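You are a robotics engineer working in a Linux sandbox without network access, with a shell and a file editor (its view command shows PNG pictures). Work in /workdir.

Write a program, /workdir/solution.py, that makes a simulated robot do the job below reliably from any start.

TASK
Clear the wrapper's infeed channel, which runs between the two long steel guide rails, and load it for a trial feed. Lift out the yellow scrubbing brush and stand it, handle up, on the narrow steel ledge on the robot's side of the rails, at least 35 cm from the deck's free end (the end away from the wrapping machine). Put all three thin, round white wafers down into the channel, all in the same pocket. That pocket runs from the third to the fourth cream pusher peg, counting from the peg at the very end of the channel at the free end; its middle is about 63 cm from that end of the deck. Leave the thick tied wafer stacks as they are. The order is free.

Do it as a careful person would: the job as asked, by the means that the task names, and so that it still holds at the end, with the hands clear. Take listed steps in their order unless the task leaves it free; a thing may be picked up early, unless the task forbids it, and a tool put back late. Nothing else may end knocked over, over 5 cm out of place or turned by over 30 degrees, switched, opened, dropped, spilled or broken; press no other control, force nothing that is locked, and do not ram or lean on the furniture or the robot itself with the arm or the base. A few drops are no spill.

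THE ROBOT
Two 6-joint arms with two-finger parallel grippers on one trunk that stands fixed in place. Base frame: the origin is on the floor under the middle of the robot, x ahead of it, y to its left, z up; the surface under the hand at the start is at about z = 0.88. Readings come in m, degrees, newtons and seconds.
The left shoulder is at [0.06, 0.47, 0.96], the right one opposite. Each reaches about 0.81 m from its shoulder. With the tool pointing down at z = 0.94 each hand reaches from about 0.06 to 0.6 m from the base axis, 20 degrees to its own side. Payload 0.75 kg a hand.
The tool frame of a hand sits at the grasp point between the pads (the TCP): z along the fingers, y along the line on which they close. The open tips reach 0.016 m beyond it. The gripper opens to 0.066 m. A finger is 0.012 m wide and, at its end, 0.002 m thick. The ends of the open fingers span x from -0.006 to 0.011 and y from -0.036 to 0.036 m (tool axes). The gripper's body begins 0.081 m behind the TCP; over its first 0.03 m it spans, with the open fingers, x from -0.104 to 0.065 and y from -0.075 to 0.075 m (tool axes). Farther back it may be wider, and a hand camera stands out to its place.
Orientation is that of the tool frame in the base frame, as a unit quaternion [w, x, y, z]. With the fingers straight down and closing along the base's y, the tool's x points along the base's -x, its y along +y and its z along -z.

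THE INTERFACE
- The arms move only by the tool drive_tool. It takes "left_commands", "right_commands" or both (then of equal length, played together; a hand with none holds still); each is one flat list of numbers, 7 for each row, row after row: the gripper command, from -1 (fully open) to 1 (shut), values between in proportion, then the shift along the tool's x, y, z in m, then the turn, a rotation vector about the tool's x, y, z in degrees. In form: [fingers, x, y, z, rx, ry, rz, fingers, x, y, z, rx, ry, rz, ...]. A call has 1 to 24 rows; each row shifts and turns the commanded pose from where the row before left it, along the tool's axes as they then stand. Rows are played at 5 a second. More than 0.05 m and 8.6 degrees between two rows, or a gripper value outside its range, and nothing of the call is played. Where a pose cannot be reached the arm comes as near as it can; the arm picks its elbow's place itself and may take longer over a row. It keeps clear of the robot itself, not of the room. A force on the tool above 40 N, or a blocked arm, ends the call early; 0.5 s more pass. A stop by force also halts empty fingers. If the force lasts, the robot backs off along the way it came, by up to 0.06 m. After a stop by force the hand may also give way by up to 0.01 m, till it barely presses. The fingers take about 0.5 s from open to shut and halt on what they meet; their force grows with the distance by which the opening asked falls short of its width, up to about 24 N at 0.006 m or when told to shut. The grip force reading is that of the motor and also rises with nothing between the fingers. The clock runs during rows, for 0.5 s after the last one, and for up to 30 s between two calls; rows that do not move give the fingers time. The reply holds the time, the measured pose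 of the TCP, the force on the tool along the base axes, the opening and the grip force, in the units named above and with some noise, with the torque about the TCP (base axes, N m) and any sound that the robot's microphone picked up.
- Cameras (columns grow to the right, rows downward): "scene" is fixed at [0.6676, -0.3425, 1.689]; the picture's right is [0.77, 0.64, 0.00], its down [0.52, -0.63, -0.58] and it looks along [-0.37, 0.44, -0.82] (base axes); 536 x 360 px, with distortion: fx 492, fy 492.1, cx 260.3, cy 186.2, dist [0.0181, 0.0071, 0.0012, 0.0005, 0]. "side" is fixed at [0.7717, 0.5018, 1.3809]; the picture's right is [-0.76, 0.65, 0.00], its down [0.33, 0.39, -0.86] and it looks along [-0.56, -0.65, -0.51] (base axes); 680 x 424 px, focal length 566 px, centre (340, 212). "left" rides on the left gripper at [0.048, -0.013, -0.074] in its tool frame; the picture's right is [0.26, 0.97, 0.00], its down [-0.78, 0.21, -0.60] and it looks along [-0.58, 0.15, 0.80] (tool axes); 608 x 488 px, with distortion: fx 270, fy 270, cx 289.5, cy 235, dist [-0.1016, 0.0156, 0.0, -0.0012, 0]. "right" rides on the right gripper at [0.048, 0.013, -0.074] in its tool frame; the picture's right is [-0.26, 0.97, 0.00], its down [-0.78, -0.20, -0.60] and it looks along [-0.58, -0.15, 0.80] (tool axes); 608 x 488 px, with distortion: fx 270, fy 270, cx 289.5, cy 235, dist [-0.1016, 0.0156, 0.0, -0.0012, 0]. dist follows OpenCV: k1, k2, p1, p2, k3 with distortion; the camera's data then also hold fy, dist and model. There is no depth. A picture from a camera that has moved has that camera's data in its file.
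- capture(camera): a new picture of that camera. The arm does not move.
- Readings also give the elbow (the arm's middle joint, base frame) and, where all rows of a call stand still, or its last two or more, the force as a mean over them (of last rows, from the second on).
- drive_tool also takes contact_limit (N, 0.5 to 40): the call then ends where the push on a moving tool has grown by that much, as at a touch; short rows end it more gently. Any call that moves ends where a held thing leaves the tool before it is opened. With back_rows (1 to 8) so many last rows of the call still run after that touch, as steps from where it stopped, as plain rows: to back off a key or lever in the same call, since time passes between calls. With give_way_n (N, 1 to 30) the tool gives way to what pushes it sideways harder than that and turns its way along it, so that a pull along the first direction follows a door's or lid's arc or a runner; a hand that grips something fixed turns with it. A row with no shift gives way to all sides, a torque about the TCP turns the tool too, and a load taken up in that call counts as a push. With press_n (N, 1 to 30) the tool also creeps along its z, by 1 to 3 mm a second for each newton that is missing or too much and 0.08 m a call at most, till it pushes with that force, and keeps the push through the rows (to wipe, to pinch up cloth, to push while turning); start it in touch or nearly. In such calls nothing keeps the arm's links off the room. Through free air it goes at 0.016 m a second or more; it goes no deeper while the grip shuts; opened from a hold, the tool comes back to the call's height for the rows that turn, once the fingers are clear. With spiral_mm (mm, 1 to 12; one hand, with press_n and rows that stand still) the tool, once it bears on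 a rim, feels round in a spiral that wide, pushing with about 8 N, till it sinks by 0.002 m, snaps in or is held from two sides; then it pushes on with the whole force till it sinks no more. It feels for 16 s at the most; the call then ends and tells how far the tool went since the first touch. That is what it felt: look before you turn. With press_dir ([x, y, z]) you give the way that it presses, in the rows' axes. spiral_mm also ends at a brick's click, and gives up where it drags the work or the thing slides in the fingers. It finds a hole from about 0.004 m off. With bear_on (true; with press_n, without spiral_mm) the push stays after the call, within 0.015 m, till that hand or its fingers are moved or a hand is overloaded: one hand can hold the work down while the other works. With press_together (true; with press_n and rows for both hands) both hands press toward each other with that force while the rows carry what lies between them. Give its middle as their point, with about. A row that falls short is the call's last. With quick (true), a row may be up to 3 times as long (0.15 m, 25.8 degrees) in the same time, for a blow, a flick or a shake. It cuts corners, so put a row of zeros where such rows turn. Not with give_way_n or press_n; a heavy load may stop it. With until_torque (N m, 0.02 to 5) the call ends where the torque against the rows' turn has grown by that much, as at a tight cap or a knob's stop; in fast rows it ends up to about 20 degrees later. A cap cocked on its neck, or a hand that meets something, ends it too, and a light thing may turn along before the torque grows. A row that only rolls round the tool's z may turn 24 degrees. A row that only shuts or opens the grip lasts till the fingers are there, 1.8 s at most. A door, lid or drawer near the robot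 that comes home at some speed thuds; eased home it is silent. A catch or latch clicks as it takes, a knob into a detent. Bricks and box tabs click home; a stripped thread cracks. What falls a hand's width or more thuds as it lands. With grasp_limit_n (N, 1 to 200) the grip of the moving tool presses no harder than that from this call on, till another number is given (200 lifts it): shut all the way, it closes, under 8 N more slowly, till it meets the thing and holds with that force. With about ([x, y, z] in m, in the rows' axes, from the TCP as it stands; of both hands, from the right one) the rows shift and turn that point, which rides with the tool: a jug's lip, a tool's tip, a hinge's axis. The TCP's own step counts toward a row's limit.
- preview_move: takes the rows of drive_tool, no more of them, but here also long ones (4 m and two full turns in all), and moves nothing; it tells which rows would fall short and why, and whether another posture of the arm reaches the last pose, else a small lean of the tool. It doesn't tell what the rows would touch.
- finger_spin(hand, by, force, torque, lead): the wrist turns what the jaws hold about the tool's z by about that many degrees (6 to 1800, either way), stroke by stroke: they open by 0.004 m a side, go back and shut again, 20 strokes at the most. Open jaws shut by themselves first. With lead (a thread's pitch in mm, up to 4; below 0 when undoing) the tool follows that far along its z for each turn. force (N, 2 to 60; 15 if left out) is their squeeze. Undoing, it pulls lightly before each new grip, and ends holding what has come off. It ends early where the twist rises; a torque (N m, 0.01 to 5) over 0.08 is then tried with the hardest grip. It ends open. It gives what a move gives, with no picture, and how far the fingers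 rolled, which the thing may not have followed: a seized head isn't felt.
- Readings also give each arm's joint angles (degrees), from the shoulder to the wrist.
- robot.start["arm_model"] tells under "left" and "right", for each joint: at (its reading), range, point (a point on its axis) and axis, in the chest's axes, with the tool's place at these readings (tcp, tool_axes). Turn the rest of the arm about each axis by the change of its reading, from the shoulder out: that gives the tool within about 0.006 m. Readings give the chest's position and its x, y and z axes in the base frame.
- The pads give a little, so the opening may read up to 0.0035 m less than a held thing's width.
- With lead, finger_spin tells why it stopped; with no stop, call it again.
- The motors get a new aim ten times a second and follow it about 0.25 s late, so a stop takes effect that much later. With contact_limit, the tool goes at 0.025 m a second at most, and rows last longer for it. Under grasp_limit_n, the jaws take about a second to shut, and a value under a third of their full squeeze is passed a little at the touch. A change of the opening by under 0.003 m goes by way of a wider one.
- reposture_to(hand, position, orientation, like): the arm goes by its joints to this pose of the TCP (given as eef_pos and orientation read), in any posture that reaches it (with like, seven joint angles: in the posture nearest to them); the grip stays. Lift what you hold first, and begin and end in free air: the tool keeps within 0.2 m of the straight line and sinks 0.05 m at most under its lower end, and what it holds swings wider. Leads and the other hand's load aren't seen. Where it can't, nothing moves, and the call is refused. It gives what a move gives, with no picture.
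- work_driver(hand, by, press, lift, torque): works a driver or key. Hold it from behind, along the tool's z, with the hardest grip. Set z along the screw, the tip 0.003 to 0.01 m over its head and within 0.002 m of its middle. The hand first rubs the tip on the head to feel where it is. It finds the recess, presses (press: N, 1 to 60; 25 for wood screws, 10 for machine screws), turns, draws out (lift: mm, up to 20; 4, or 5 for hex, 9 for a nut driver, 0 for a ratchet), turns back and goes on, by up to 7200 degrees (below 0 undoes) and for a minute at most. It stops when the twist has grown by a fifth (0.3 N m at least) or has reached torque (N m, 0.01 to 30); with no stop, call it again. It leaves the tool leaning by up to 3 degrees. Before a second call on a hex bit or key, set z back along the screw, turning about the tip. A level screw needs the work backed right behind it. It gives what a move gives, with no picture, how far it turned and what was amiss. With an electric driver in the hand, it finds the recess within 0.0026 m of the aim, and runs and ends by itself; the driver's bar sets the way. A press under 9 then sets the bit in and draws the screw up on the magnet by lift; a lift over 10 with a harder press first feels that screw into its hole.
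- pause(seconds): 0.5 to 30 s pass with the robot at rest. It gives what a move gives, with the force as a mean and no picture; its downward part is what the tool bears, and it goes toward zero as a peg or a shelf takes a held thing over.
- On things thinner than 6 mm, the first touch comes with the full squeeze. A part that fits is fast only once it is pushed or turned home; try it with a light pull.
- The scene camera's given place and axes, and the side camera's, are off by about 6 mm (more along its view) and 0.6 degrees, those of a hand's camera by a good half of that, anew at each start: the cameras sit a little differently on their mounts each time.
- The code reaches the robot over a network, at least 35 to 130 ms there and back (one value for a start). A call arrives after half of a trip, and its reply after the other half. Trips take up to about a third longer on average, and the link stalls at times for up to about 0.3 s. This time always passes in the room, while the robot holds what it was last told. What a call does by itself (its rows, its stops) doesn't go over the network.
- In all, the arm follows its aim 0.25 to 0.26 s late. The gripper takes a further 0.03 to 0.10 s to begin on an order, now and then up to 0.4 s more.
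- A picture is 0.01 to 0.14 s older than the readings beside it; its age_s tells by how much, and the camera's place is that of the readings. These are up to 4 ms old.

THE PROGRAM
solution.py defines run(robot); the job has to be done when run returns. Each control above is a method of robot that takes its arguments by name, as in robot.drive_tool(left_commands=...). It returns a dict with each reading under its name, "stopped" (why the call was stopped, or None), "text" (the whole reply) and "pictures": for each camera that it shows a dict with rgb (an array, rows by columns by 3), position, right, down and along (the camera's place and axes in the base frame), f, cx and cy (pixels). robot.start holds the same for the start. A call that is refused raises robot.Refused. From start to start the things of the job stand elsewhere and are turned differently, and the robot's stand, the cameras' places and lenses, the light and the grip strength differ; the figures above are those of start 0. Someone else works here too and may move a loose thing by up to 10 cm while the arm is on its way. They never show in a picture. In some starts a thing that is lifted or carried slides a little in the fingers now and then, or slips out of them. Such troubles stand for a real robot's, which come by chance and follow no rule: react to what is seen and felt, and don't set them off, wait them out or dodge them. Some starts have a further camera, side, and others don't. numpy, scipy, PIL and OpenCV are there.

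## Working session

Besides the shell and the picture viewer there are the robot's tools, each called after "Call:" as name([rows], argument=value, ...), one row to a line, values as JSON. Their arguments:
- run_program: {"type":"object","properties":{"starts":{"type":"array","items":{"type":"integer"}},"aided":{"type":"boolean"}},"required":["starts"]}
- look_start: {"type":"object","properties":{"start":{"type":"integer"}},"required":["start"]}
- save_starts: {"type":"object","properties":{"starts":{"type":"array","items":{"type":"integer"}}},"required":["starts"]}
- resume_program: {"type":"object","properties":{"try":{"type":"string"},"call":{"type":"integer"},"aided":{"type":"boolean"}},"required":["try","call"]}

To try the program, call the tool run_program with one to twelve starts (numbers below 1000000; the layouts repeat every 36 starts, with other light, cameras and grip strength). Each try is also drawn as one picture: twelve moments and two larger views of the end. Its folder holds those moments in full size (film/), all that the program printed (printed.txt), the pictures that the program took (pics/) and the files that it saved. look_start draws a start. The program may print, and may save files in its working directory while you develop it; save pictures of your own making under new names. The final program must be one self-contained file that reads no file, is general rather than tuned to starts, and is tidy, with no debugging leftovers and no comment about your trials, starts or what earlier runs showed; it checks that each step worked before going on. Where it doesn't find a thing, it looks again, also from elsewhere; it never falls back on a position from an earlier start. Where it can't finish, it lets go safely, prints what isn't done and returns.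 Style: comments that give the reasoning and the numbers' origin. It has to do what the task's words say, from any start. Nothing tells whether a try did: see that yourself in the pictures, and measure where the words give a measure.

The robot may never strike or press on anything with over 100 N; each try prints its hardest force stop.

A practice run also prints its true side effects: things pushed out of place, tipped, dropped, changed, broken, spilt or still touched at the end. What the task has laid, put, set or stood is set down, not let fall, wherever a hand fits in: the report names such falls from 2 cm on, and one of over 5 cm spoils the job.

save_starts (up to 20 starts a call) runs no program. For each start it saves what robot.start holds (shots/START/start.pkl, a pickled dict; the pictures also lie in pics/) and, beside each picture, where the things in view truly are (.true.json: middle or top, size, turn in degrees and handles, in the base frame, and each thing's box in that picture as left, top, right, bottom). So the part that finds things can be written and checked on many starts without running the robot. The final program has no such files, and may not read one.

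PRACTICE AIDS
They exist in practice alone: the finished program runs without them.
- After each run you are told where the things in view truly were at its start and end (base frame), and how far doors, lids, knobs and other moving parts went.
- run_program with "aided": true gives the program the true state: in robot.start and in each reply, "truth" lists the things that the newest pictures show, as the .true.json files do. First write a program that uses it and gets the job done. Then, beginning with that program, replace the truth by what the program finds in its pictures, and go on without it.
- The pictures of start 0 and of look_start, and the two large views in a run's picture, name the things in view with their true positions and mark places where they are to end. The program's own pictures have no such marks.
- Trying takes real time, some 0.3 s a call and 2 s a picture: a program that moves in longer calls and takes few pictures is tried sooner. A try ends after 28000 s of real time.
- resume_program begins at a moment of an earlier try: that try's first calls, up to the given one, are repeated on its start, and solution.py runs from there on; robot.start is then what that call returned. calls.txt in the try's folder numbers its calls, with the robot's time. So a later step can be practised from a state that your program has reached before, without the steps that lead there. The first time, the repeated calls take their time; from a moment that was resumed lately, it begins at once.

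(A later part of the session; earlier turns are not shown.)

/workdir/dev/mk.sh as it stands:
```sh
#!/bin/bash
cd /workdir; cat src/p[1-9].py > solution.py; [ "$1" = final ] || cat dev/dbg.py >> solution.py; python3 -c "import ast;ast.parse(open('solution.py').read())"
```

```bash
cd /workdir; cat src/p6.py src/p7.py
```

```text
# --------------------------------------------------------------------------
# What is where
# --------------------------------------------------------------------------

# Calibration views, for the left arm (y is mirrored for the right): the point looked at
# (X, y), the distance, where the camera should be from that point, and the hand's roll.
# They vary height, slant and roll, since that is what tells the joints' offsets apart.
SURVEY = [((-0.21, 0.42), 0.32, (-0.03, 0.00), 0),
          ((0.00, 0.25), 0.30, (-0.08, 0.03), 0),
          ((-0.21, 0.15), 0.31, (0.00, 0.02), 0),
          ((-0.21, -0.08), 0.32, (-0.04, 0.12), -20),
          ((-0.21, 0.00), 0.25, (0.03, 0.12), -90),
          ((-0.21, 0.05), 0.22, (-0.15, 0.00), -90),
          ((-0.20, 0.10), 0.25, (-0.10, -0.02), 180),
          ((-0.20, 0.05), 0.28, (0.05, 0.10), 160)]


class Watch:
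    """Keeps track, with the cameras, of the machine, the wafers and the brush."""

    def __init__(self, robot):
        self.robot = robot
        self.left, self.right = self.arms = [Arm(robot, "left"), Arm(robot, "right")]
        self.active = None          # the arm that is away from its parking place
        self.cx = self.y0 = None
        self.wafers = []            # centres of the wafers that lie flat on the ledge or the near rail
        self.loaded = 0             # how many are in the pocket
        self.brush = None           # its pose, while it is not in a hand
        self.brush_measured = False     # whether that pose was seen, or is only supposed

    def boxes(self, brush=True):
        if self.y0 is None:
            return UNKNOWN_ROOM
        boxes = machine_boxes(self.cx, self.y0)
        if brush and self.brush is not None:
            p, R = self.brush
            parts = [p + part @ R.T for part in (BRUSH_BACK, BRUSH_ARCH)]
            boxes = np.vstack([boxes, [[part.min(axis=0), part.max(axis=0)] for part in parts]])
        return boxes

    def surface(self, centre):
        """Height of what a wafer lies on, and x of that surface's edge on the robot's side."""
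        if centre[0] - self.cx > RAIL_FOOT - 0.015:
            return RAIL_TOP, self.cx + RAIL_FOOT
        return DECK, self.cx + EDGE

    def on_wafer(self, centre, offsets=0.0):
        """A lying wafer's centre, or points offset from it, at the height of its outline."""
        return at_height(centre + offsets, self.surface(centre)[0] + RIM - DECK)

    def go(self, arm, q, grip=None):
        """Travel with one arm; the other is parked first, so the two never share the room."""
        if self.active is not arm:
            self.park()
        self.active = arm
        arm.travel(q, self.boxes(), grip)

    def park(self):
        if self.active is not None:
            self.active.travel(PARK, self.boxes(), grip=-1)
            self.active = None

    def snap(self, arm):
        return View(self.robot.capture(camera=arm.name)["pictures"][arm.name], arm)

    def look(self, arm, target, distance=0.28, offset=(0.0, 0.0), roll=None, unlike=(), grip=-1):
        """A picture of the target, or None if this arm cannot show it.

        The camera stands as near to offset from above the target as the arm allows,
        and away from where the views in unlike were taken.
        """
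        def cost(option):
            q, eye, R = option
            c = np.linalg.norm((eye - target)[:2] - offset) / 0.05 + np.abs(q - arm.q).max() / 60
            if roll is not None:
                c += np.linalg.norm(R[:, 1] - aim(90 + roll * arm.side, 0)) / 0.2
            return c + sum(max(0.0, 0.12 - np.linalg.norm(eye - view.eye)) / 0.015 for view in unlike)

        target, skin, boxes = np.asarray(target, float), hand_skin(OPENING), self.boxes()
        for q, _, _ in sorted(viewpoints(arm, target, distance, (6, 18, 30, 42)), key=cost):
            if arm.gap(q, skin, boxes) > 0.035:
                self.go(arm, q, grip)
                return self.snap(arm)
        return None

    def look_with_either(self, target, **how):
        """The same with the arm that is at work, or else the nearer one."""
        nearer = self.arms if target[1] > 0 else self.arms[::-1]
        at_work = [self.active] if self.active and target[1] * self.active.side > -0.08 else []
        for arm in at_work + nearer:
            view = self.look(arm, target, **how)
            if view is not None:
                return view
        raise Setback("neither camera can be brought to see there")

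    def survey(self):
        """Calibrate both arms, and find the machine, the pocket and the wafers."""
        for arm in self.arms:
            arm.travel(PARK, UNKNOWN_ROOM, grip=-1)
        self.active = None
        rough, views = self.rough_centre_line()
        for arm in self.arms:
            for (X, y), distance, (dx, dy), roll in SURVEY:
                views.append(self.look(arm, [rough + X, y * arm.side, DECK], distance, (dx, dy * arm.side), roll))
        views = [view for view in views if view is not None]
        for arm in self.arms:
            shifts = [fit_mount(view) for view in views if view.arm is arm]
            arm.cal_prior[CAM_SHIFT] = arm.cal[CAM_SHIFT] = np.median(shifts, axis=0)
        for view in views:
            view.refresh()
        # Wafers alone make the views agree well enough for the lines to be found.
        for gate in (0.05, 0.02):
            self.calibrate(views, rough, gate, None)
        cx = self.calibrate(views, find_centre_line(views, rough), 0.01, 0.012)

        # The pocket is believed only once the supposed free end has been looked at squarely.
        y0, _ = find_pocket(views, cx)
        for attempt in range(5):
            view = self.look(self.right, [cx - 0.21, y0 + FREE_END, DECK], 0.3, (0.0, 0.06), 0,
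                             unlike=views[len(views) - attempt:])
            views += [view] if view is not None else []
            cx = self.calibrate(views, cx, 0.006, 0.004)
            supposed, (y0, sure) = y0, find_pocket(views, cx)
            if sure and abs(y0 - supposed) < 0.05:
                break
            view = self.look(self.right, [cx, y0 + PEGS[1], RAIL_TOP], 0.25, unlike=views[-4:])
            views += [view] if view is not None else []
        else:
            raise Setback("the pegs and the deck's free end were not made out")
        self.cx, self.y0 = cx, y0
        for view in views:
            self.note_wafers(view)

    def rough_centre_line(self):
        """A first idea of cx from the brush, which lies in the channel; and the hand views it took."""
        patch, views = yellow_patch(View(self.robot.capture(camera="scene")["pictures"]["scene"])), []
        # 0.55 m ahead is as far as a hand camera can be brought over the bench.
        for arm, y in ((self.left, 0.15), (self.right, -0.15), (self.right, -0.45), (self.left, 0.45)):
            if patch is None:
                views.append(self.look(arm, [0.55, y, DECK], 0.36, (-0.15, 0.0), 0))
                patch = yellow_patch(views[-1]) if views[-1] is not None else None
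        if patch is None:
            raise Setback("the brush and its channel were not found")
        return float(np.median(patch[:, 0])), views

    def calibrate(self, views, cx, wafer_gate, line_gate):
        sightings = [(view, unit(view.directions(at_height(centre, RIM))))
                     for view in views for centre in find_discs(view, cx + np.array([-0.32, -0.08]))]
        marks = [(view, unit(view.directions(point)), X, DECK)
                 for view in views for X in (EDGE, RAIL_FOOT) if line_gate
                 for point in find_line(view, cx, X, line_gate)]
        groups, _ = group(sightings, wafer_gate)
        if not marks and all(len(members) < 2 for members in groups):
            return cx
        cx, miss = adjust(self.arms, views, groups, marks, cx)
        if line_gate and (len(marks) < 30 or miss > 0.002):
            raise Setback("the pictures of the deck do not agree")
        return cx

    def note_wafers(self, view):
        """Bring the list of wafers up to date; returns those seen in this view."""
        seen = [centre for level, X in ((DECK, [EDGE - 0.005, RAIL_FOOT - 0.03]), (RAIL_TOP, [RAIL_FOOT, -WALL]))
                for centre in find_discs(view, self.cx + np.array(X), level + RIM - DECK)
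                if FREE_END < centre[1] - self.y0 < 0.6 and self.surface(centre)[0] == level]
        kept = []
        for centre in self.wafers:
            # A wafer is struck off when it shows a little way off, or when its place is plainly bare.
            face = view.look_up(view.white, self.on_wafer(centre, ring(12) * 0.02))
            bare = np.mean(face < WHITE - 0.1) > 0.4 and view.steepness(self.on_wafer(centre)) > 0.6
            if not bare and all(np.linalg.norm(centre - other) > 0.05 for other in seen):
                kept.append(centre)
        self.wafers = kept + seen
        return seen

    def forget_wafer(self, near):
        self.wafers = [centre for centre in self.wafers if np.linalg.norm(centre - near) > 0.04]

    def find_wafer(self, arm, near, view=None):
        """Where the wafer supposed to be near this point is now, and the view that shows it."""
        tried = []
        for _ in range(4):
            if view is None:
                view = self.look(arm, self.on_wafer(near), 0.2, unlike=tried, grip=arm.grip)
            if view is None:
                break
            seen = [centre for centre in self.note_wafers(view) if np.linalg.norm(centre - near) < 0.04]
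            if seen:
                return seen[0], view
            if not any(np.linalg.norm(centre - near) < 0.04 for centre in self.wafers):
                break
            tried, view = tried + [view], None      # in a lamp's glare: look from elsewhere
        self.forget_wafer(near)
        raise Setback("a wafer is not where it was")

    def search_ledge(self, wanted, sides=3):
        """Look along the ledge and the near rail, each time from another side, till this many wafers are known."""
        for offset in ((0.0, 0.03), (-0.09, -0.08), (0.06, 0.1))[:sides]:
            for y in sorted((-0.55, -0.33, -0.11, 0.11, 0.33, 0.55), key=lambda y: abs(y + 0.01) + 0.5 * (y > 0)):
                if len(self.wafers) >= wanted:
                    return
                if FREE_END < y - self.y0 < 0.6:
                    self.note_wafers(self.look_with_either([self.cx - 0.19, y, DECK], distance=0.3, offset=offset, roll=0))

    def find_in_pocket(self, count):
        """Centre of the uppermost of count wafers in the pocket, if it lies flat there; else None."""
        tried = []
        for _ in range(3):
            view = self.look_with_either([self.cx, self.y0, DECK], distance=0.24, unlike=tried)
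            self.note_wafers(view)
            # Part of its rim is hidden by the near rail or lies against the wafers beneath.
            for centre in find_discs(view, self.cx + np.array([-0.008, 0.008]), RIM + WAFER_T * (count - 1), 0.4):
                if abs(centre[1] - self.y0) < PEG_PITCH / 2 - 0.03 and abs(centre[0] - self.cx) < 0.012:
                    return centre
            tried.append(view)
        return None

    def find_brush(self):
        """Make sure that the brush is where it was; else find it, and measure it from two sides."""
        places = [] if self.brush is None else [self.brush[0][:2]]
        places += [[self.cx + X, self.y0 + Y] for Y in (0.0, -0.25, 0.25, 0.45, -0.5) for X in (0.0, -0.19)]
        for place in places:
            view = self.look_with_either(at_height(place, RAIL_TOP), distance=0.3, roll=0)
            if self.brush_measured:
                match, count = brush_overlap(view, *self.brush)
                if count > 2000 and match > 0.75 * count:
                    return
            self.brush_measured = False
            patch = yellow_patch(view)
            if patch is None:
                continue
            views = []
            for _ in range(3):
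                views.append(self.look_with_either(patch.mean(axis=0), distance=0.26, unlike=views))
                p, R, quality = fit_brush(views)
                if len(views) > 1 and quality > 0.7:
                    break
            else:
                p, R, quality = fit_brush(views, any_pose=True)
            if quality > 0.6:
                self.brush, self.brush_measured = (p, R), True
                return
        raise Setback("the brush was not found")


# --------------------------------------------------------------------------
# The brush
# --------------------------------------------------------------------------

BRUSH_X = -0.168        # where the brush is stood: its back is 26 mm from the rail
BRUSH_MIN_Y = FREE_END + 0.35 + 0.082       # from here on all of it is over 35 cm from the free end
OUTER_LANE = -0.25      # a wafer here rests well on the deck and passes the standing brush


def grip_for(width):
    return 1 - 2 * width / OPENING


def clear_path(arm, poses, skin, boxes, margin):
    """Joint path through the poses if all are within reach, with some to spare, and clear by margin."""
    path = arm.solve_all(poses)
    if (path is not None and all(Q_LOW[2] + 4 < q[2] < Q_HIGH[2] - 3 and q[4] > 22 for q in path)
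            and all(arm.gap(q, skin, boxes) >= margin for q in path)):
        return path
    return None


class BrushWork(Watch):
    """Lifts the brush by its handle and stands it on the ledge."""

    def brush_stands(self):
        if not self.brush_measured:
            return False
        p, R = self.brush
        footprint = (p + BRUSH_BACK @ R.T)[:, :2] - [self.cx, self.y0]
        return (R[2, 2] > 0.98 and abs(p[2] - DECK) < 0.01 and footprint[:, 1].min() > FREE_END + 0.352
                and EDGE + 0.04 < p[0] - self.cx < RAIL_FOOT - 0.03)

    def in_brush_way(self, y):
        """The wafers that lie where the brush would stand at y."""
        return [w for w in self.wafers if abs(w[1] - y) < 0.082 + WAFER_R + 0.015
                and OUTER_LANE + 0.007 < w[0] - self.cx < RAIL_FOOT - 0.015]

    def brush_spots(self):
        """Places along the ledge, best first: free of wafers, and away from the pocket and the loading."""
        def cost(y):
            busy = np.clip(y, min(self.y0, 0) - 0.03, max(self.y0, 0) + 0.03)
            behind = sum((w[1] - y) * (y - busy) > 0 for w in self.wafers)
            return (len(self.in_brush_way(y)) + 0.3 * behind
                    + 80 * max(0.0, 0.25 - abs(y - busy)) ** 2 + abs(y - self.y0))
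        return sorted(self.y0 + np.arange(BRUSH_MIN_Y + 0.025, 0.46, 0.02), key=cost)

    def brush_route(self, y):
        """Poses of the brush from where it is to its place: over the rail, then low along the ledge."""
        p, R = self.brush
        heading = np.degrees(np.arctan2(R[1, 0], R[0, 0]))
        upright = turn(2, np.copysign(90, heading))
        on_ledge = p[0] - self.cx < RAIL_FOOT - 0.02 and R[2, 2] > 0.95
        high = p[2] + 0.022 if on_ledge else max(RAIL_TOP + 0.022, p[2] + 0.02)
        x = self.cx + BRUSH_X
        lift = [(point, R) for point in subdivide([p, at_height(p, high)], 0.012)[1:]]
        swing = rotvec(upright @ R.T)
        across = np.linspace(0, 1, int(max(abs(x - p[0]) / 0.016, np.linalg.norm(swing) / 5)) + 2)[1:]
        lift += [(np.array([p[0] + (x - p[0]) * t, p[1], high]), matrix(swing * t) @ R) for t in across]
        low = DECK + 0.022
        rest = subdivide([[x, p[1], high], [x, p[1] + (y - p[1]) * 0.15, low], [x, y, low], [x, y, DECK + 0.008]], 0.018)
        return lift + [(point, upright) for point in rest[1:]]

    def plan_brush(self, arm, y):
        """A grip on the handle with which this arm can take the brush to y: (grip pose, hover joints, path)."""
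        p, R = self.brush
        route, boxes = self.brush_route(y), self.boxes(brush=False)
        handle = p + R[:, 2] * BRUSH_HANDLE
        along = R[:, 0] * np.sign(R[1, 0])
        across = unit(np.cross(along, UP))
        # The jaws close across the handle; the tool may lean along it and a little across it.
        leans = itertools.product((0, 15, -15, 30, -30, 42, -42, 52, -52), (0, 12, 24, 34), (1, -1))
        for a, b, flip in sorted(leans, key=lambda lean: abs(lean[0]) + 1.5 * lean[1]):
            z = unit(along * np.tan(np.radians(a)) + across * np.tan(np.radians(b)) - UP)
            tool = frame(z, flip * np.cross(z, along))
            hover = handle - z * 0.05 + UP * 0.02
            inside_p, inside_R = R.T @ (handle - p), R.T @ tool
            poses = [(hover, tool), (handle, tool)] + [(bp + bR @ inside_p, bR @ inside_R) for bp, bR in route]
            path = clear_path(arm, poses, hand_skin(0.05), boxes, 0.008)
            if path is not None:
                return (handle, tool), path[0], path[2:]
        return None

    def choose_brush_move(self):
        """The arm, the place on the ledge and the plan; the wafers in the way there are slid aside first."""
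        arms = self.arms if self.brush[0][1] > 0 else self.arms[::-1]
        for y, arm in itertools.product(self.brush_spots(), arms):
            plan = self.plan_brush(arm, y)
            if plan is not None and all(
                    self.slide_to(w, [(self.cx + OUTER_LANE, w[1] + dy) for dy in (0, 0.04, -0.04, 0.09, -0.09)])
                    for w in self.in_brush_way(y)):
                return arm, y, plan
        raise Setback("the brush is out of reach")

    def move_brush(self):
        self.find_brush()
        if self.brush_stands():
            return
        self.search_ledge(3 - self.loaded, sides=1)
        arm, y, ((handle, tool), hover, path) = self.choose_brush_move()
        self.go(arm, hover, grip=-1)
        # It may have been moved meanwhile, so what shows of it from here has to be where it should.
        match, count = brush_overlap(self.snap(arm), *self.brush)
        self.brush_measured = False
        if match < 0.5 * count:
            raise Setback("the brush is not where it was")
        arm.line(handle - tool[:, 2] * 0.025, step=0.015, grip=grip_for(0.054))
        arm.settle(0.003)
        arm.line(handle, step=0.008)
        arm.settle(0.003)
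        arm.set_grip(1, touching=True)
        if not 0.017 < arm.width < 0.03:
            raise Setback("the jaws did not close on the brush's handle")

        p, R = self.brush
        arm.load = (p + BRUSH_BACK @ R.T - handle) @ tool
        try:
            arm.follow(path)
        finally:
            self.brush = at_height(arm.pose()[0], DECK), turn(2, 90)
        if arm.width < 0.012:
            raise Setback("the brush slipped out")
        # To 4 mm past the nominal touch, so that it stands on its bristles before it is let go.
        arm.line(arm.pose(arm.target)[0] - UP * 0.012, step=0.003, touching=True)
        arm.let_go(grip_for(0.054))
        arm.withdraw(self.boxes(brush=False))
        self.find_brush()
        if not self.brush_stands():
            raise Setback("the brush does not stand on the ledge")
```

```bash
cd /workdir; cat src/p8.py src/p9.py
```

```text
# --------------------------------------------------------------------------
# The wafers
# --------------------------------------------------------------------------

PRESS = 0.007           # aiming this far into a wafer presses with 5 to 10 N, as the arm gives about 1 mm a newton
INSET = 0.007           # a wafer ready to be pinched has its centre this far inside the edge
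TIP_GAP = 0.007         # the lower fingertip rises this far outside the edge, whose lip it could catch on
PINCH_PITCH = 16        # as level as the finger slide can be brought over the robot's base plate
WAFER_RIM = np.insert(ring(24) * WAFER_R, 1, 0.0, axis=1)      # a pinched wafer's rim, in tool axes
LAY_AHEAD = 0.04        # a wafer is laid this far past the pocket's middle, to keep the fingers off the peg behind


def wafer_hold(arm, heading, pitch):
    """Tool axes that hold a wafer with one finger over it and one under; the arms mirror each other."""
    return frame(aim(heading * arm.side, pitch), UP * arm.side)


class Sliding(Watch):
    """Slides a lying wafer by pressing on it with the shut fingertips."""

    def route_is_free(self, route):
        """Whether a wafer can slide along the route without coming any closer than it is to what is near."""
        points, level = subdivide(route, 0.01), self.surface(route[0])[0]
        gaps = [np.linalg.norm(points - other, axis=1) - 2 * WAFER_R for other in self.wafers
                if np.linalg.norm(other - route[0]) > 0.04 and self.surface(other)[0] == level]
        for low, high in self.boxes():
            if high[2] > level + 0.005:
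                outside = np.maximum(np.maximum(low[:2] - points, points - high[:2]), 0)
                gaps.append(np.linalg.norm(outside, axis=1) - WAFER_R)
        return (all(self.surface(point)[0] == level for point in points)
                and all(gap.min() >= min(0.006, gap[0] - 0.001) for gap in gaps))

    def slide_pose(self, centre, R, height):
        """TCP with the lowest corner of the shut fingertips this high over the wafer.

        They touch it 6 mm from its centre away from the edge, so that it cannot be tipped over the edge.
        """
        corners = np.array([[x, y, TIP] for x in (-0.006, 0.011) for y in (-0.002, 0.002)]) @ R.T
        lowest = corners[:, 2].min()
        weights = np.exp((lowest - corners[:, 2]) / 0.002)
        level, edge = self.surface(centre)
        shift = [0.006 if centre[0] - edge < 0.06 or level == DECK else -0.006, 0]
        return at_height(centre + shift - weights @ corners[:, :2] / weights.sum(), level + WAFER_T + height - lowest)

    def slide_hover(self, centre, R):
        """TCP above a wafer, drawn aside so that the camera sees all of it past the fingers."""
        return self.on_wafer(centre) - R[:, 2] * 0.045 + UP * 0.037 - R[:, 0] * 0.03

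    def plan_slide(self, arm, route):
        """Tool axes for sliding a wafer along the route, and the joints to look at it from."""
        skin, boxes, options = hand_skin(0.0), self.boxes(), []
        for pitch, heading, roll in itertools.product((82, 70, 60, 52), range(-90, 91, 22), (0, 40, -40, 80, -80)):
            R = frame(aim(heading, pitch), aim(heading + 90, 0)) @ turn(2, roll)
            ends = arm.solve_all([(self.slide_hover(point, R), R) for point in (route[0], route[-1])])
            if ends is not None and min(q[4] for q in ends) > 30:
                # In a stretched arm the joints' friction alone reads as nearly the 40 N that stop a move.
                stretch = max(0.0, 65 - min(q[2] for q in ends))
                cost = 0.4 * np.abs(ends[0] - arm.q).max() + 1.5 * (90 - pitch) + 0.3 * abs(ends[0][3]) + 3 * stretch
                options.append((cost, len(options), R))
        for cost, _, R in sorted(options):
            # The fingertips are checked as if 12 mm higher, since they are meant to touch.
            poses = [(self.slide_hover(route[0], R), R)]
            poses += [(self.slide_pose(point, R, 0.012), R) for point in subdivide(route, 0.03)]
            poses += [(self.slide_hover(route[-1], R), R)]
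            path = clear_path(arm, poses, skin, boxes, 0.011)
            if path is not None:
                return cost, R, path[0]
        return None

    def slide_to(self, wafer, goals, arms=None):
        """Slide a wafer to the first goal that it has a free way to; returns its new centre and a view of it."""
        for goal in np.array(goals):
            lanes = [wafer[0], self.cx + OUTER_LANE, self.cx - 0.2, self.cx - 0.155]
            routes = [[wafer, goal]] + [[wafer, np.array([x, wafer[1]]), np.array([x, goal[1]]), goal] for x in lanes]
            for route in filter(self.route_is_free, routes):
                plans = [(arm, plan) for arm in arms or self.arms if (plan := self.plan_slide(arm, route))]
                if plans:
                    # A change of arms has to be worth its time.
                    arm, (_, R, hover) = min(plans, key=lambda o: o[1][0] + 30 * (o[0] is not self.active))
                    return self.slide(arm, route, R, hover)
        return None

    def slide(self, arm, route, R, hover):
        self.go(arm, hover, grip=1)
        if arm.width > 0.001:
            arm.set_grip(1)
        view = self.snap(arm)
        start, seen_in = self.find_wafer(arm, route[0], view)
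        if np.linalg.norm(start - route[0]) > 0.012:
            raise Setback("a wafer has been moved")
        if seen_in is not view:
            self.go(arm, hover, grip=1)
        # A short slide is a correction, meant from wherever the wafer is seen to be.
        short_way = np.linalg.norm(route[-1] - route[0]) < 0.02
        route = [start] + [point + (start - route[0]) * short_way for point in route[1:]]
        arm.line(self.slide_pose(start, R, 0.012), R, step=0.015)
        arm.settle()
        origin = arm.pose()[0] - self.slide_pose(start, R, 0.012)
        self.forget_wafer(start)
        self.wafers.append(route[-1])
        pressed = self.slide_pose(start, R, -PRESS) - at_height(start, 0.0)
        arm.line(at_height(start, 0.0) + pressed, step=0.005, touching=True)
        path = arm.solve_all([(at_height(point, 0.0) + pressed, R) for point in subdivide(route, 0.009)[1:]])
        if path is None:
            raise Setback("a wafer cannot be slid that far")
        arm.follow(path, touching=True)
        # The soft arm trails by some millimetres; the wafer is where the fingertips are, so that is made up.
        for _ in range(2):
            short = at_height(at_height(route[-1], 0.0) + pressed + origin - arm.pose()[0], 0.0)
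            if np.linalg.norm(short) > 0.0012:
                arm.line(arm.pose(arm.target)[0] + 0.8 * short, step=0.003, touching=True)
        # Slacken the sideways pull before lifting, or it would flick the wafer on.
        arm.line(at_height(arm.pose()[0], arm.pose(arm.target)[0][2]), touching=True)
        arm.line(arm.pose()[0] + UP * 0.014, step=0.004, touching=True)
        arm.line(self.slide_hover(route[-1], R))
        return self.find_wafer(arm, route[-1], self.snap(arm))


class WaferWork(Sliding):
    """Brings a wafer to the edge, pinches it there and lays it in the pocket."""

    def __init__(self, robot):
        super().__init__(robot)
        self.loader = self.lay_pose = self.lay_width = None

    def lay_poses(self, arm, heading, pitch, held=TIP + INSET + TIP_GAP):
        """Tool axes, and the TCP over the pocket, down in it, drawn out from under the wafer, and clear.

        held is how far the wafer's centre lies beyond the TCP.
        """
        R = wafer_hold(arm, heading, pitch)
        ahead = aim(heading * arm.side, 0)
        sine, cosine = np.sin(np.radians(pitch)), np.cos(np.radians(pitch))
        # Falling flat about its leading rim, the wafer's centre comes back toward the near wall.
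        # It is led by that much, as far as the far wall allows with 3.5 mm to spare.
        room = WALL - 0.0035 - WAFER_R * np.hypot(ahead[1], ahead[0] * cosine)
        lead = np.clip(room, 0, WAFER_R * (1 - cosine) * ahead[0])
        floor = DECK + WAFER_T * self.loaded
        centre = [self.cx + lead, self.y0 - LAY_AHEAD * arm.side, floor + 0.002 + WAFER_R * sine]
        down = centre - R[:, 2] * held
        slope = aim(-90 * arm.side, pitch + 8)
        over = down + slope * (RAIL_TOP + 0.014 - floor) / slope[2]
        out = down + [0, 0.03 * arm.side, 0.003]
        return R, over, down, out, out - aim(heading * arm.side, 68) * 0.06

    def choose_loader(self):
        """The arm, heading, pitch and opening that let a wafer down lowest.

        The wafer sinks on the lower finger as the jaws open. The more nearly the hand points
        along the channel, the farther that finger can open down between the rails.
        """
        boxes, options = self.boxes(brush=False), []
        for arm, heading, pitch in itertools.product(self.arms, range(-80, -25, 10), range(42, 61, 3)):
            R, *stages = self.lay_poses(arm, heading, pitch)
            path = arm.solve_all([(p, R) for p in stages])
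            if path is None or min(q[2] for q in path) < Q_LOW[2] + 5 or min(q[4] for q in path) < 28:
                continue
            for width in np.arange(OPENING, 0.011, -0.009):
                if all(arm.gap(q, hand_skin(width), boxes) > 0.005 for q in path[1:]):
                    lower_tip = stages[1] + R @ [0, -arm.side * width / 2, TIP]
                    # A nearly straight elbow follows badly, so it counts against a posture.
                    strain = max(0.0, 45 - min(q[2] for q in path)) * 0.0005
                    options.append((lower_tip[2] + strain, len(options), arm, heading, pitch, width))
                    break
        if not options:
            raise Setback("the pocket is out of reach")
        self.loader, *self.lay_pose, self.lay_width = min(options)[2:]

    def pinch_poses(self, centre, inset, heading):
        """Tool axes, how far beyond the TCP the wafer's centre will be, and the TCP at each stage of the pinch."""
        arm = self.loader
        R = wafer_hold(arm, heading, PINCH_PITCH)
        ahead, upward = aim(heading * arm.side, 0), R[:, 1] * arm.side
        # A turned fingertip reaches nearer to the edge with its corner.
        reach = (inset + TIP_GAP + 0.008 * abs(ahead[1])) / ahead[0]
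        tip = at_height(centre, self.surface(centre)[0]) - ahead * reach

        def tcp(lower_tip, width):
            return lower_tip - R[:, 2] * TIP + upward * width / 2

        under = tcp(tip - UP * 0.012, OPENING)
        back = under - ahead * 0.035
        raised = tcp(tip + UP * 0.002, OPENING)
        # Shut, the wafer slopes with the fingers and its far rim is still on the deck.
        shut = tcp(tip + UP * ((WAFER_R + reach) * np.sin(np.radians(PINCH_PITCH)) + 0.001), 0.0)
        return R, TIP + reach, back + UP * 0.085, back, under, raised, shut

    def plan_carry(self, start, heading, held):
        """Joint path from the pinch to over the pocket: low along the ledge, crossing the rail only there."""
        arm, boxes = self.loader, self.boxes()
        lay_heading, lay_pitch = self.lay_pose
        R, over, *_ = self.lay_poses(arm, *self.lay_pose, held)
        end = over + R[:, 2] * held
        first = start + wafer_hold(arm, heading, PINCH_PITCH)[:, 2] * held
        floor = self.surface(first)[0]
        high = end[2] - WAFER_R * np.sin(np.radians(lay_pitch))
        skin = np.vstack([hand_skin(WAFER_T), WAFER_RIM + [0, 0, held]])
        levels = (floor + 0.022, max(floor + 0.022, high), DECK + BRUSH_TOP + 0.02)
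        lanes = self.cx + np.array([-0.19, -0.245]) if floor == DECK else [first[0] + 0.015]
        for level, lane, share in itertools.product(levels, lanes, (1.0, 0.6, 0.2)):
            # Each key is x, y and lowest z of the wafer, the tool's heading and its pitch.
            middle = heading + (lay_heading - heading) * share
            keys = [[*first[:2], floor + 0.001, heading, PINCH_PITCH],
                    [first[0] + 0.01, first[1], floor + 0.02, heading, 26],
                    [lane, first[1], level, heading, lay_pitch],
                    [lane, end[1], level, middle, lay_pitch],
                    [lane + 0.02, end[1], max(level, high), middle, lay_pitch],
                    [end[0], end[1], max(level, high), lay_heading, lay_pitch],
                    [end[0], end[1], high, lay_heading, lay_pitch]]
            scale = np.array([1, 1, 1, 0.003, 0.003])      # 6 degrees count as one step of 18 mm
            steps = subdivide(np.array(keys) * scale, 0.018)[1:] / scale
            # Where the tool swings past the line of the forearm, it has to dip to keep the wrist bent.
            swing = np.sin(np.pi * np.clip((steps[:, 3] - heading) / (lay_heading - heading), 0, 1))
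            for dip in (0, 12, 24):
                poses = []
                for (x, y, z, h, pitch), bend in zip(steps, swing):
                    R = wafer_hold(arm, h, pitch + dip * bend)
                    poses.append((np.array([x, y, z - WAFER_R * R[2, 2]]) - R[:, 2] * held, R))
                path = arm.solve_all(poses)
                if (path is not None and min(q[4] for q in path) > 22
                        and all(arm.gap(q, skin, boxes) > 0.008 for q in path[2:])):
                    return path
        return None

    def plan_pinch(self, centre, inset, headings=(0, -12, 12, -24)):
        """The heading in which the loader can pinch a wafer here, and its way to the pocket; or None."""
        for heading in headings:
            R, held, *stages = self.pinch_poses(centre, inset, heading)
            # The fingers are meant to come close here; the rest of the hand is checked.
            if clear_path(self.loader, [(p, R) for p in stages], BODY, self.boxes(), 0.006):
                path = self.plan_carry(stages[-1], heading, held)
                if path is not None:
                    return heading, path
        return None

    def pinch_places(self, wafer):
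        """Places on the edge, nearest first, about which the loader can pinch a wafer squarely."""
        x = self.surface(wafer)[1] + INSET
        # Not far out on the other arm's side, where the loader is at full stretch.
        ys = np.arange(-0.04, 0.27, 0.02) * self.loader.side
        for y in sorted(ys, key=lambda y: abs(y - wafer[1]) + 0.3 * abs(y - self.y0)):
            if all(self.plan_pinch(np.array([x, y + dy]), INSET, [0]) for dy in (-0.012, 0.012)):
                yield np.array([x, y])

    def inset(self, centre, view):
        """How far inside the edge a wafer's centre lies, by the deck's edge beside it where that shows."""
        level, edge = self.surface(centre)
        if level == DECK:
            points = find_line(view, self.cx, EDGE, 0.006, centre[1] + np.array([-0.09, -0.06, 0.06, 0.09]))
            edge = np.median(points[:, 0]) if len(points) > 1 else edge
        return centre[0] - edge

    def bring_to_edge(self):
        """Slide the handiest wafer to the edge, within the loader's reach; returns its centre and inset."""
        arm = self.loader
        for wafer in sorted(self.wafers, key=lambda w: -w[1] * arm.side * (w[1] * arm.side < 0.25) + 0.3 * w[0]):
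            place = next(self.pinch_places(wafer), None)
            if place is not None and np.linalg.norm(wafer - place) < 0.02:
                break
            # A long slide may end some millimetres off, so it stops short of the brink.
            result = self.slide_to(wafer, [goal + [0.004, 0] for goal in itertools.islice(self.pinch_places(wafer), 9)])
            if result is not None:
                wafer = result[0]
                break
        else:
            raise Setback("no wafer has a free way to the edge")
        # The hand will pass close by the brush, which someone may have moved.
        if min(abs(self.brush[0][1] - y) for y in (wafer[1], self.y0)) < 0.4:
            self.find_brush()
        centre, view = self.find_wafer(arm, wafer)
        for _ in range(5):
            inset = self.inset(centre, view)
            if abs(inset - INSET) < 0.004:
                return centre, inset
            result = self.slide_to(centre, [centre + [INSET - inset, 0]], [arm])
            if result is None:
                break
            centre, view = result
        raise Setback("a wafer could not be brought to the edge")

    def pinch(self, centre, inset):
        """Take the wafer by its overhang; returns how far beyond the TCP it is held, and its way to the pocket."""
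        arm = self.loader
        plan = self.plan_pinch(centre, inset)
        if plan is None:
            raise Setback("the wafer cannot be pinched where it lies")
        heading, path = plan
        R, held, above, back, under, raised, shut = self.pinch_poses(centre, inset, heading)
        self.go(arm, arm.solve(above, R), grip=-1)
        arm.line(back)
        arm.settle(0.003)
        arm.line(under, step=0.008)
        arm.settle()
        # Rise to the wafer with open jaws first: caught under the deck's lip, the hand will not follow.
        arm.line(raised, step=0.004, touching=True)
        if arm.pose()[0][2] < raised[2] - 0.006:
            arm.line(back, step=0.008, touching=True)
            raise Setback("the lower finger met the edge")
        arm.line(shut, step=0.004, grip=1, rest=3, touching=True)
        self.forget_wafer(centre)
        if not 0.0012 < arm.width < 0.008:
            raise Setback("the jaws did not close on the wafer")
        arm.load = WAFER_RIM + [0, 0, held]
        return held, path

    def lay(self, held):
        """From over the pocket, let the wafer down into it."""
        arm = self.loader
        R, over, down, out, clear = self.lay_poses(arm, *self.lay_pose, held)
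        arm.line(over + (down - over) * 0.25, step=0.007)
        arm.settle(0.004)
        arm.line(down, step=0.007, touching=True)
        if arm.width < 0.0012:
            raise Setback("the wafer slipped out")
        # The wafer sinks on the lower finger, which then slides out from under it.
        arm.let_go(grip_for(self.lay_width))
        arm.line(out, step=0.003, touching=True)
        arm.line(clear, step=0.012)

    def load_wafer(self):
        """Bring one wafer into the pocket."""
        if not self.wafers:
            self.search_ledge(3 - self.loaded)
        if not self.wafers:
            raise Setback("no further wafer was found")
        if self.loader is None:
            self.choose_loader()
        arm = self.loader
        held, path = self.pinch(*self.bring_to_edge())
        try:
            arm.follow(path)
            self.lay(held)
        except Setback as setback:
            print("Setback:", setback)
            self.recover()
        self.account_for(arm.parted_at)

    def account_for(self, place):
        """Find out where the wafer that left the hand at this place has come to lie."""
        tried = []
        while place[0] - self.cx < -0.02 and len(self.wafers) + self.loaded < 3 and len(tried) < 3:
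            tried.append(self.look_with_either(at_height(place, DECK), distance=0.26, unlike=tried))
            self.note_wafers(tried[-1])
        if len(self.wafers) + self.loaded < 3 and place[0] - self.cx > RAIL_FOOT - 0.02:
            if self.find_in_pocket(self.loaded + 1) is None:
                print("not flat")
            self.loaded += len(self.wafers) + self.loaded < 3


# --------------------------------------------------------------------------
# The job
# --------------------------------------------------------------------------

class Job(BrushWork, WaferWork):
    """The steps in their order. Each checks its own result and raises Setback if it is not as meant."""

    def recover(self):
        """Get the working hand up and free; what it still holds is first lowered till it is borne."""
        arm = self.active
        if arm is None:
            return
        if arm.load is not None and arm.width > 0.0012:
            boxes = self.boxes(brush=arm.width < 0.012)
            try:
                arm.lower(boxes)
            except Setback as setback:
                print("Setback:", setback)
        if arm.grip > 0 and arm.width > 0.0012:
            arm.let_go(grip_for(min(arm.width + 0.024, OPENING)))
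        elif arm.load is not None:
            arm.let_go(1)
        arm.withdraw(self.boxes(brush=False))

    def attempt(self, step, tries):
        """Do a step, taking it up again after a setback; returns whether it went through."""
        for tried in range(tries + 1):
            try:
                if tried:
                    self.recover()
                if tried < tries:
                    step()
                    return True
            except Setback as setback:
                print("Setback:", setback)
        return False

    def pocket_is_clear(self):
        """Whether the brush is known to be out of the channel and off the rails."""
        return self.brush_measured and self.brush[0][0] - self.cx < RAIL_FOOT

    def review(self):
        """Look over the finished work: a wafer that still lies outside is not in the pocket."""
        self.search_ledge(1, sides=1)
        self.loaded = min(self.loaded, 3 - len(self.wafers))
        self.find_brush()

    def left_to_do(self):
        left = [] if self.brush_stands() else ["the brush does not stand on the ledge"]
        return left + ([] if self.loaded == 3 else [f"{3 - self.loaded} of the wafers are not in the pocket"])


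def run(robot):
    job = Job(robot)
    if job.attempt(job.survey, 3):
        for _ in range(3):
            if not job.brush_stands():
                job.attempt(job.move_brush, 4)
            for _ in range(6):
                if job.loaded == 3 or not job.pocket_is_clear() or not job.attempt(job.load_wafer, 4):
                    break
            if job.attempt(job.review, 2) and not job.left_to_do():
                break
    job.attempt(job.park, 3)
    left = job.left_to_do()
    print("Not done: " + "; ".join(left) + "." if left else "Done.")
```

```bash
cd /workdir; dev/mk.sh; wc -l solution.py
```

```text
1729 solution.py
```

Call:
run_program(starts=[0,5,14,32], aided=true)

```text
start 0: the program ran to its end; ended at 418 s after 233 calls; force stops 0; side effects: none; picture: runs/015_start0/film.png
truly, at the start (base frame, m): scrubbing brush middle [0.55, 0.022, 0.922], turned 90.0 degrees; rear ledge top [0.355, 0.32, 0.88], turned 90.0 degrees; single sago wafer middle [0.395, 0.118, 0.882], turned -166.0 degrees; tail feed pocket top [0.55, 0.027, 0.88], turned 90.0 degrees; single sago wafer middle [0.355, -0.089, 0.882], turned 59.0 degrees; single sago wafer middle [0.303, -0.206, 0.882], turned -84.0 degrees; wafer crumb middle [0.452, 0.162, 0.926], turned 95.0 degrees; chain pusher middle [0.55, -0.08, 0.882], slid to -0.0 (shut -0.104, open 0.004); chain pusher middle [0.55, -0.295, 0.882], slid to -0.0 (shut -0.104, open 0.004); chain pusher middle [0.55, 0.135, 0.882], slid to -0.0 (shut -0.104, open 0.004); chain carrier middle [0.546, -0.08, 0.794], slid to 0.0 (shut -0.46, open 1.653); chain pusher middle [0.55, 0.35, 0.882], slid to -0.0 (shut -0.104, open 0.004); chain carrier middle [0.546, 0.253, 0.794], slid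 to 0.0 (shut -0.793, open 1.32)
truly, at the end (base frame, m): scrubbing brush middle [0.382, 0.299, 0.922], turned 90.0 degrees; rear ledge top [0.355, 0.32, 0.88], turned 90.0 degrees; single sago wafer middle [0.548, -0.008, 0.882], turned 113.0 degrees; tail feed pocket top [0.55, 0.027, 0.88], turned 90.0 degrees; single sago wafer middle [0.548, -0.011, 0.887], turned -22.0 degrees; single sago wafer middle [0.549, -0.011, 0.891], turned -162.0 degrees; fanned tied wafer stack middle [0.55, 0.404, 0.916], turned 90.0 degrees; medium tied wafer stack middle [0.35, 0.7, 0.917], turned 90.0 degrees; long tied wafer stack middle [0.55, 0.617, 0.916], turned 90.0 degrees; chain pusher middle [0.55, 0.565, 0.882], slid to -0.0 (shut -0.104, open 0.004); chain pusher middle [0.55, -0.509, 0.873], slid to -0.0 (shut -0.095, open 0.013); chain pusher middle [0.55, 0.35, 0.882], slid to -0.0 (shut -0.104, open 0.004); sliding guide rail middle [0.623, 0.387, 0.903], slid to 0.0 (shut 0.0, open 0.03); chain pusher middle [0.55, -0.295, 0.882], slid to -0.0 (shut -0.104, open 0.004)
truly, parts that move: chain pusher slides from -104 (shut) to 4 (open) mm: -0 at the start, -0 to -0 on the way, -0 at the end; chain carrier slides from -460 (shut) to 1653 (open) mm: 0 at the start, 0 to 0 on the way, 0 at the end; chain carrier slides from -793 (shut) to 1320 (open) mm: 0 at the start, 0 to 0 on the way, 0 at the end; sliding guide rail slides from 0 (shut) to 30 (open) mm: 0 at the start, 0 to 0 on the way, 0 at the end; chain pusher slides from -95 (shut) to 13 (open) mm: -0 at the start, -0 to -0 on the way, -0 at the end; chain carrier slides from -890 (shut) to 1223 (open) mm: 0 at the start, 0 to 0 on the way, 0 at the end; tail clamp knob turns from 0 (shut) to 180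 (open) degrees: 0 at the start, 0 to 0 on the way, 0 at the end; chain carrier slides from -363 (shut) to 1749 (open) mm: 0 at the start, 0 to 0 on the way, 0 at the end
 -166.0
        TRUE wafer [ 0.549 -0.01   0.905] tilt 23 yaw -164.0
        TRUE wafer [ 0.549 -0.011  0.891] tilt 0 yaw -162.0
 385.2 #213  >account_for [ 0.552  -0.0068  0.92  ]
 387.2 #215   <find_in_pocket [ 0.5488 -0.0089]
 387.2 #215 >review
 387.2 #215  >search_ledge 1
 413.0 #230  >find_brush
   brush [0.382  0.3012 0.88  ] [-0.0003  1.      0.    ] [0. 0. 1.]
Done.
end 418 s, 233 calls                                                                                                                                                                                                                                                                                                                                                                                                                                                                                                                                                                                                                                                                                                                                                                                                                                                                                                                                                                                                                                                                                                                                                                                                                                                                                                                                                                                                                                                                                                                                                                                                                                                                                                                                                                                                                                                                                                       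                                                                                                                                                                                                                                                                             .

start 5: the program ran to its end; ended at 1110 s after 672 calls; force stops 0; side effects: none; picture: runs/015_start5/film.png
truly, at the start (base frame, m): scrubbing brush middle [0.653, -0.167, 0.922], turned 88.0 degrees; rear ledge top [0.455, 0.12, 0.88], turned 90.0 degrees; single sago wafer middle [0.483, 0.068, 0.882], turned -151.0 degrees; single sago wafer middle [0.472, -0.088, 0.882], turned -81.0 degrees; single sago wafer middle [0.485, -0.219, 0.882], turned -2.0 degrees; chain pusher middle [0.65, -0.28, 0.882], slid to -0.0 (shut -0.104, open 0.004); fanned tied wafer stack middle [0.65, 0.204, 0.916], turned 90.0 degrees; chain pusher middle [0.65, 0.15, 0.882], slid to -0.0 (shut -0.104, open 0.004); chain pusher middle [0.65, -0.065, 0.882], slid to -0.0 (shut -0.104, open 0.004)
truly, at the end (base frame, m): scrubbing brush middle [0.435, -0.318, 0.925], turned 124.0 degrees; rear ledge top [0.455, 0.12, 0.88], turned 90.0 degrees; single sago wafer middle [0.653, -0.135, 0.887], turned -84.0 degrees; tail feed pocket top [0.65, -0.173, 0.88], turned 90.0 degrees; single sago wafer middle [0.653, -0.13, 0.882], turned -17.0 degrees; single sago wafer middle [0.376, -0.299, 0.882], turned 10.0 degrees; medium tied wafer stack middle [0.45, 0.5, 0.917], turned 90.0 degrees; long tied wafer stack middle [0.45, 0.65, 0.917], turned 90.0 degrees; long tied wafer stack middle [0.65, 0.417, 0.916], turned 90.0 degrees
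truly, parts that move: chain pusher slides from -104 (shut) to 4 (open) mm: -0 at the start, -0 to -0 on the way, -0 at the end; sliding guide rail slides from 0 (shut) to 30 (open) mm: 0 at the start, 0 to 0 on the way, 0 at the end; chain carrier slides from -675 (shut) to 1438 (open) mm: 0 at the start, 0 to 0 on the way, 0 at the end; chain carrier slides from -578 (shut) to 1534 (open) mm: 0 at the start, 0 to 0 on the way, 0 at the end; chain pusher slides from -95 (shut) to 13 (open) mm: -0 at the start, -0 to -0 on the way, -0 at the end; tail clamp knob turns from 0 (shut) to 180 (open) degrees: 0 at the start, 0 to 0 on the way, 0 at the end; chain carrier slides from -460 (shut) to 1653 (open) mm: 0 at the start, 0 to 0 on the way, 0 at the end; chain carrier slides from -363 (shut) to 1749 (open) mm: 0 at the start, 0 to 0 on the way, 0 at the end
search_ledge 1
Setback: no further wafer was found
1021.7 #618 >recover
1024.1 #619 >load_wafer
1024.1 #619  >search_ledge 1
Setback: no further wafer was found
1081.8 #655 >recover
1084.2 #656 >review
1084.2 #656  >search_ledge 1
1103.5 #668  >find_brush
   brush [ 0.44   -0.3204  0.88  ] [-0.5635  0.8261  0.    ] [0. 0. 1.]
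Not done: 1 of the wafers are not in the pocket.
end 1110 s, 672 calls                                                                                                                                                                                                                                                                                                                                                                                                                                                                                                                                                                                                                                                                                                                                                                                                                                                                                                                                                                                                                                                                                                                                                                                                                                                                                                                                                                                                                                                                                                                                                                                                                                                                                                                                                                                                                                                                                                                                                                                                                                                                                                                                                                                    .

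start 14: the program ran to its end; ended at 427 s after 234 calls; force stops 0; side effects: none; picture: runs/015_start14/film.png
truly, at the start (base frame, m): scrubbing brush middle [0.55, 0.022, 0.922], turned 90.0 degrees; rear ledge top [0.355, 0.32, 0.88], turned 90.0 degrees; single sago wafer middle [0.379, 0.306, 0.882], turned 154.0 degrees; single sago wafer middle [0.32, 0.191, 0.882], turned -20.0 degrees; single sago wafer middle [0.395, -0.05, 0.882], turned 177.0 degrees; chain pusher middle [0.55, -0.08, 0.882], slid to -0.0 (shut -0.104, open 0.004); chain pusher middle [0.55, 0.135, 0.882], slid to -0.0 (shut -0.104, open 0.004); chain pusher middle [0.55, 0.35, 0.882], slid to -0.0 (shut -0.104, open 0.004); fanned tied wafer stack middle [0.55, 0.404, 0.916], turned 90.0 degrees; chain pusher middle [0.55, -0.295, 0.882], slid to -0.0 (shut -0.104, open 0.004); chain carrier middle [0.546, -0.177, 0.794], slid to 0.0 (shut -0.363, open 1.749); chain carrier middle [0.546, 0.253, 0.794], slid to 0.0 (shut -0.793, open 1.32); chain carrier middle [0.546, 0.038, 0.794], slid to 0.0 (shut -0.578, open 1.534); chain carrier middle [0.546, 0.135, 0.794], slid to 0.0 (shut -0.675, open 1.438); sliding guide rail middle [0.623, 0.387, 0.903], slid to 0.0 (shut 0.0, open 0.03)
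truly, at the end (base frame, m): scrubbing brush middle [0.381, 0.461, 0.922], turned 90.0 degrees; rear ledge top [0.355, 0.32, 0.88], turned 90.0 degrees; single sago wafer middle [0.549, -0.009, 0.887], turned 72.0 degrees; tail feed pocket top [0.55, 0.027, 0.88], turned 90.0 degrees; single sago wafer middle [0.548, -0.006, 0.882], turned -102.0 degrees; single sago wafer middle [0.551, -0.01, 0.891], turned 99.0 degrees; fanned tied wafer stack middle [0.55, 0.404, 0.916], turned 90.0 degrees; medium tied wafer stack middle [0.35, 0.7, 0.917], turned 90.0 degrees; long tied wafer stack middle [0.55, 0.617, 0.916], turned 90.0 degrees; chain pusher middle [0.55, 0.565, 0.882], slid to -0.0 (shut -0.104, open 0.004); chain pusher middle [0.55, -0.509, 0.873], slid to -0.0 (shut -0.095, open 0.013); chain pusher middle [0.55, 0.35, 0.882], slid to -0.0 (shut -0.104, open 0.004); sliding guide rail middle [0.623, 0.387, 0.903], slid to 0.0 (shut 0.0, open 0.03); chain pusher middle [0.55, -0.295, 0.882], slid to -0.0 (shut -0.104, open 0.004); wafer crumb middle [0.452, 0.162, 0.926], turned 95.0 degrees
truly, parts that move: chain pusher slides from -104 (shut) to 4 (open) mm: -0 at the start, -0 to -0 on the way, -0 at the end; chain carrier slides from -363 (shut) to 1749 (open) mm: 0 at the start, 0 to 0 on the way, 0 at the end; chain carrier slides from -793 (shut) to 1320 (open) mm: 0 at the start, 0 to 0 on the way, 0 at the end; chain carrier slides from -578 (shut) to 1534 (open) mm: 0 at the start, 0 to 0 on the way, 0 at the end; chain carrier slides from -675 (shut) to 1438 (open) mm: 0 at the start, 0 to 0 on the way, 0 at the end; sliding guide rail slides from 0 (shut) to 30 (open) mm: 0 at the start, 0 to 0 on the way, 0 at the end; chain pusher slides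 from -95 (shut) to 13 (open) mm: -0 at the start, -0 to -0 on the way, -0 at the end; chain carrier slides from -148 (shut) to 1965 (open) mm: 0 at the start, 0 to 0 on the way, 0 at the end
48 yaw 98.0
        TRUE wafer [ 0.551 -0.011  0.907] tilt 25 yaw 98.0
        TRUE wafer [ 0.551 -0.01   0.891] tilt 0 yaw 99.0
 393.3 #214  >account_for [ 0.5493 -0.01    0.9193]
 395.8 #216   <find_in_pocket [ 0.5511 -0.0098]
 395.8 #216 >review
 395.8 #216  >search_ledge 1
 423.4 #231  >find_brush
   brush [0.3812 0.4629 0.88  ] [-0.0012  1.      0.    ] [0. 0. 1.]
Done.
end 427 s, 234 calls                                                                                                                                                                                                                                                                                                                                                                                                                                                                                                                                                                                                                                                                                                                                                                                                                                                                                                                                                                                                                                                                                                                                                                                                                                                                                                                                                                                                                                                                                                                                                                                                                                                                                                                                                                                                                                                                                  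                                                                                                                                                                                                                                                                                                  .

start 32: the program ran to its end; ended at 398 s after 221 calls; force stops 0; side effects: none; picture: runs/015_start32/film.png
truly, at the start (base frame, m): scrubbing brush middle [0.65, 0.122, 0.922], turned 90.0 degrees; rear ledge top [0.455, 0.42, 0.88], turned 90.0 degrees; single sago wafer middle [0.444, 0.203, 0.882], turned 101.0 degrees; tail feed pocket top [0.65, 0.127, 0.88], turned 90.0 degrees; single sago wafer middle [0.403, -0.028, 0.882], turned -88.0 degrees; single sago wafer middle [0.5, -0.078, 0.882], turned 102.0 degrees; chain pusher middle [0.65, 0.235, 0.882], slid to -0.0 (shut -0.104, open 0.004); chain pusher middle [0.65, 0.02, 0.882], slid to -0.0 (shut -0.104, open 0.004)
truly, at the end (base frame, m): scrubbing brush middle [0.458, 0.397, 0.922], turned 91.0 degrees; single sago wafer middle [0.653, 0.085, 0.882], turned 39.0 degrees; tail feed pocket top [0.65, 0.127, 0.88], turned 90.0 degrees; single sago wafer middle [0.65, 0.082, 0.887], turned -146.0 degrees; single sago wafer middle [0.653, 0.085, 0.891], turned 41.0 degrees; fanned tied wafer stack middle [0.65, 0.504, 0.916], turned 90.0 degrees
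truly, parts that move: chain pusher slides from -104 (shut) to 4 (open) mm: -0 at the start, -0 to -0 on the way, -0 at the end; sliding guide rail slides from 0 (shut) to 30 (open) mm: 0 at the start, 0 to 0 on the way, 0 at the end; chain carrier slides from -890 (shut) to 1223 (open) mm: 0 at the start, 0 to 0 on the way, 0 at the end; chain carrier slides from -793 (shut) to 1320 (open) mm: 0 at the start, 0 to 0 on the way, 0 at the end; chain carrier slides from -675 (shut) to 1438 (open) mm: 0 at the start, 0 to 0 on the way, 0 at the end; chain carrier slides from -578 (shut) to 1534 (open) mm: 0 at the start, 0 to 0 on the way, 0 at the end; chain carrier slides from -460 (shut) to 1653 (open) mm: 0 at the start, 0 to 0 on the way, 0 at the end; chain pusher slides from -95 (shut) to 13 (open) mm: -0 at the start, -0 to -0 on the way, -0 at the end
.921] tilt 47 yaw 39.0
        TRUE wafer [0.653 0.079 0.917] tilt 46 yaw 39.0
        TRUE wafer [0.653 0.085 0.891] tilt 0 yaw 41.0
 367.6 #203  >account_for [0.6535 0.0881 0.9217]
 369.6 #205   <find_in_pocket [0.6557 0.087 ]
 369.6 #205 >review
 369.6 #205  >search_ledge 1
 393.2 #218  >find_brush
   brush [0.4602 0.4004 0.88  ] [-0.0119  0.9999  0.    ] [0. 0. 1.]
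Done.
end 398 s, 221 calls                                                                                                                                                                                                                                                                                                                                                                                                                                                                                                                                                                                                                                                                                                                                                                                                                                                                                                                                                                                                                                                                                                                                                                                                                                                                                                                                                                                                                                                                                                                                                                                                                                                                                                                                                                                                                                                                                                                                                                                                                                                                                                                                                                                    .
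```

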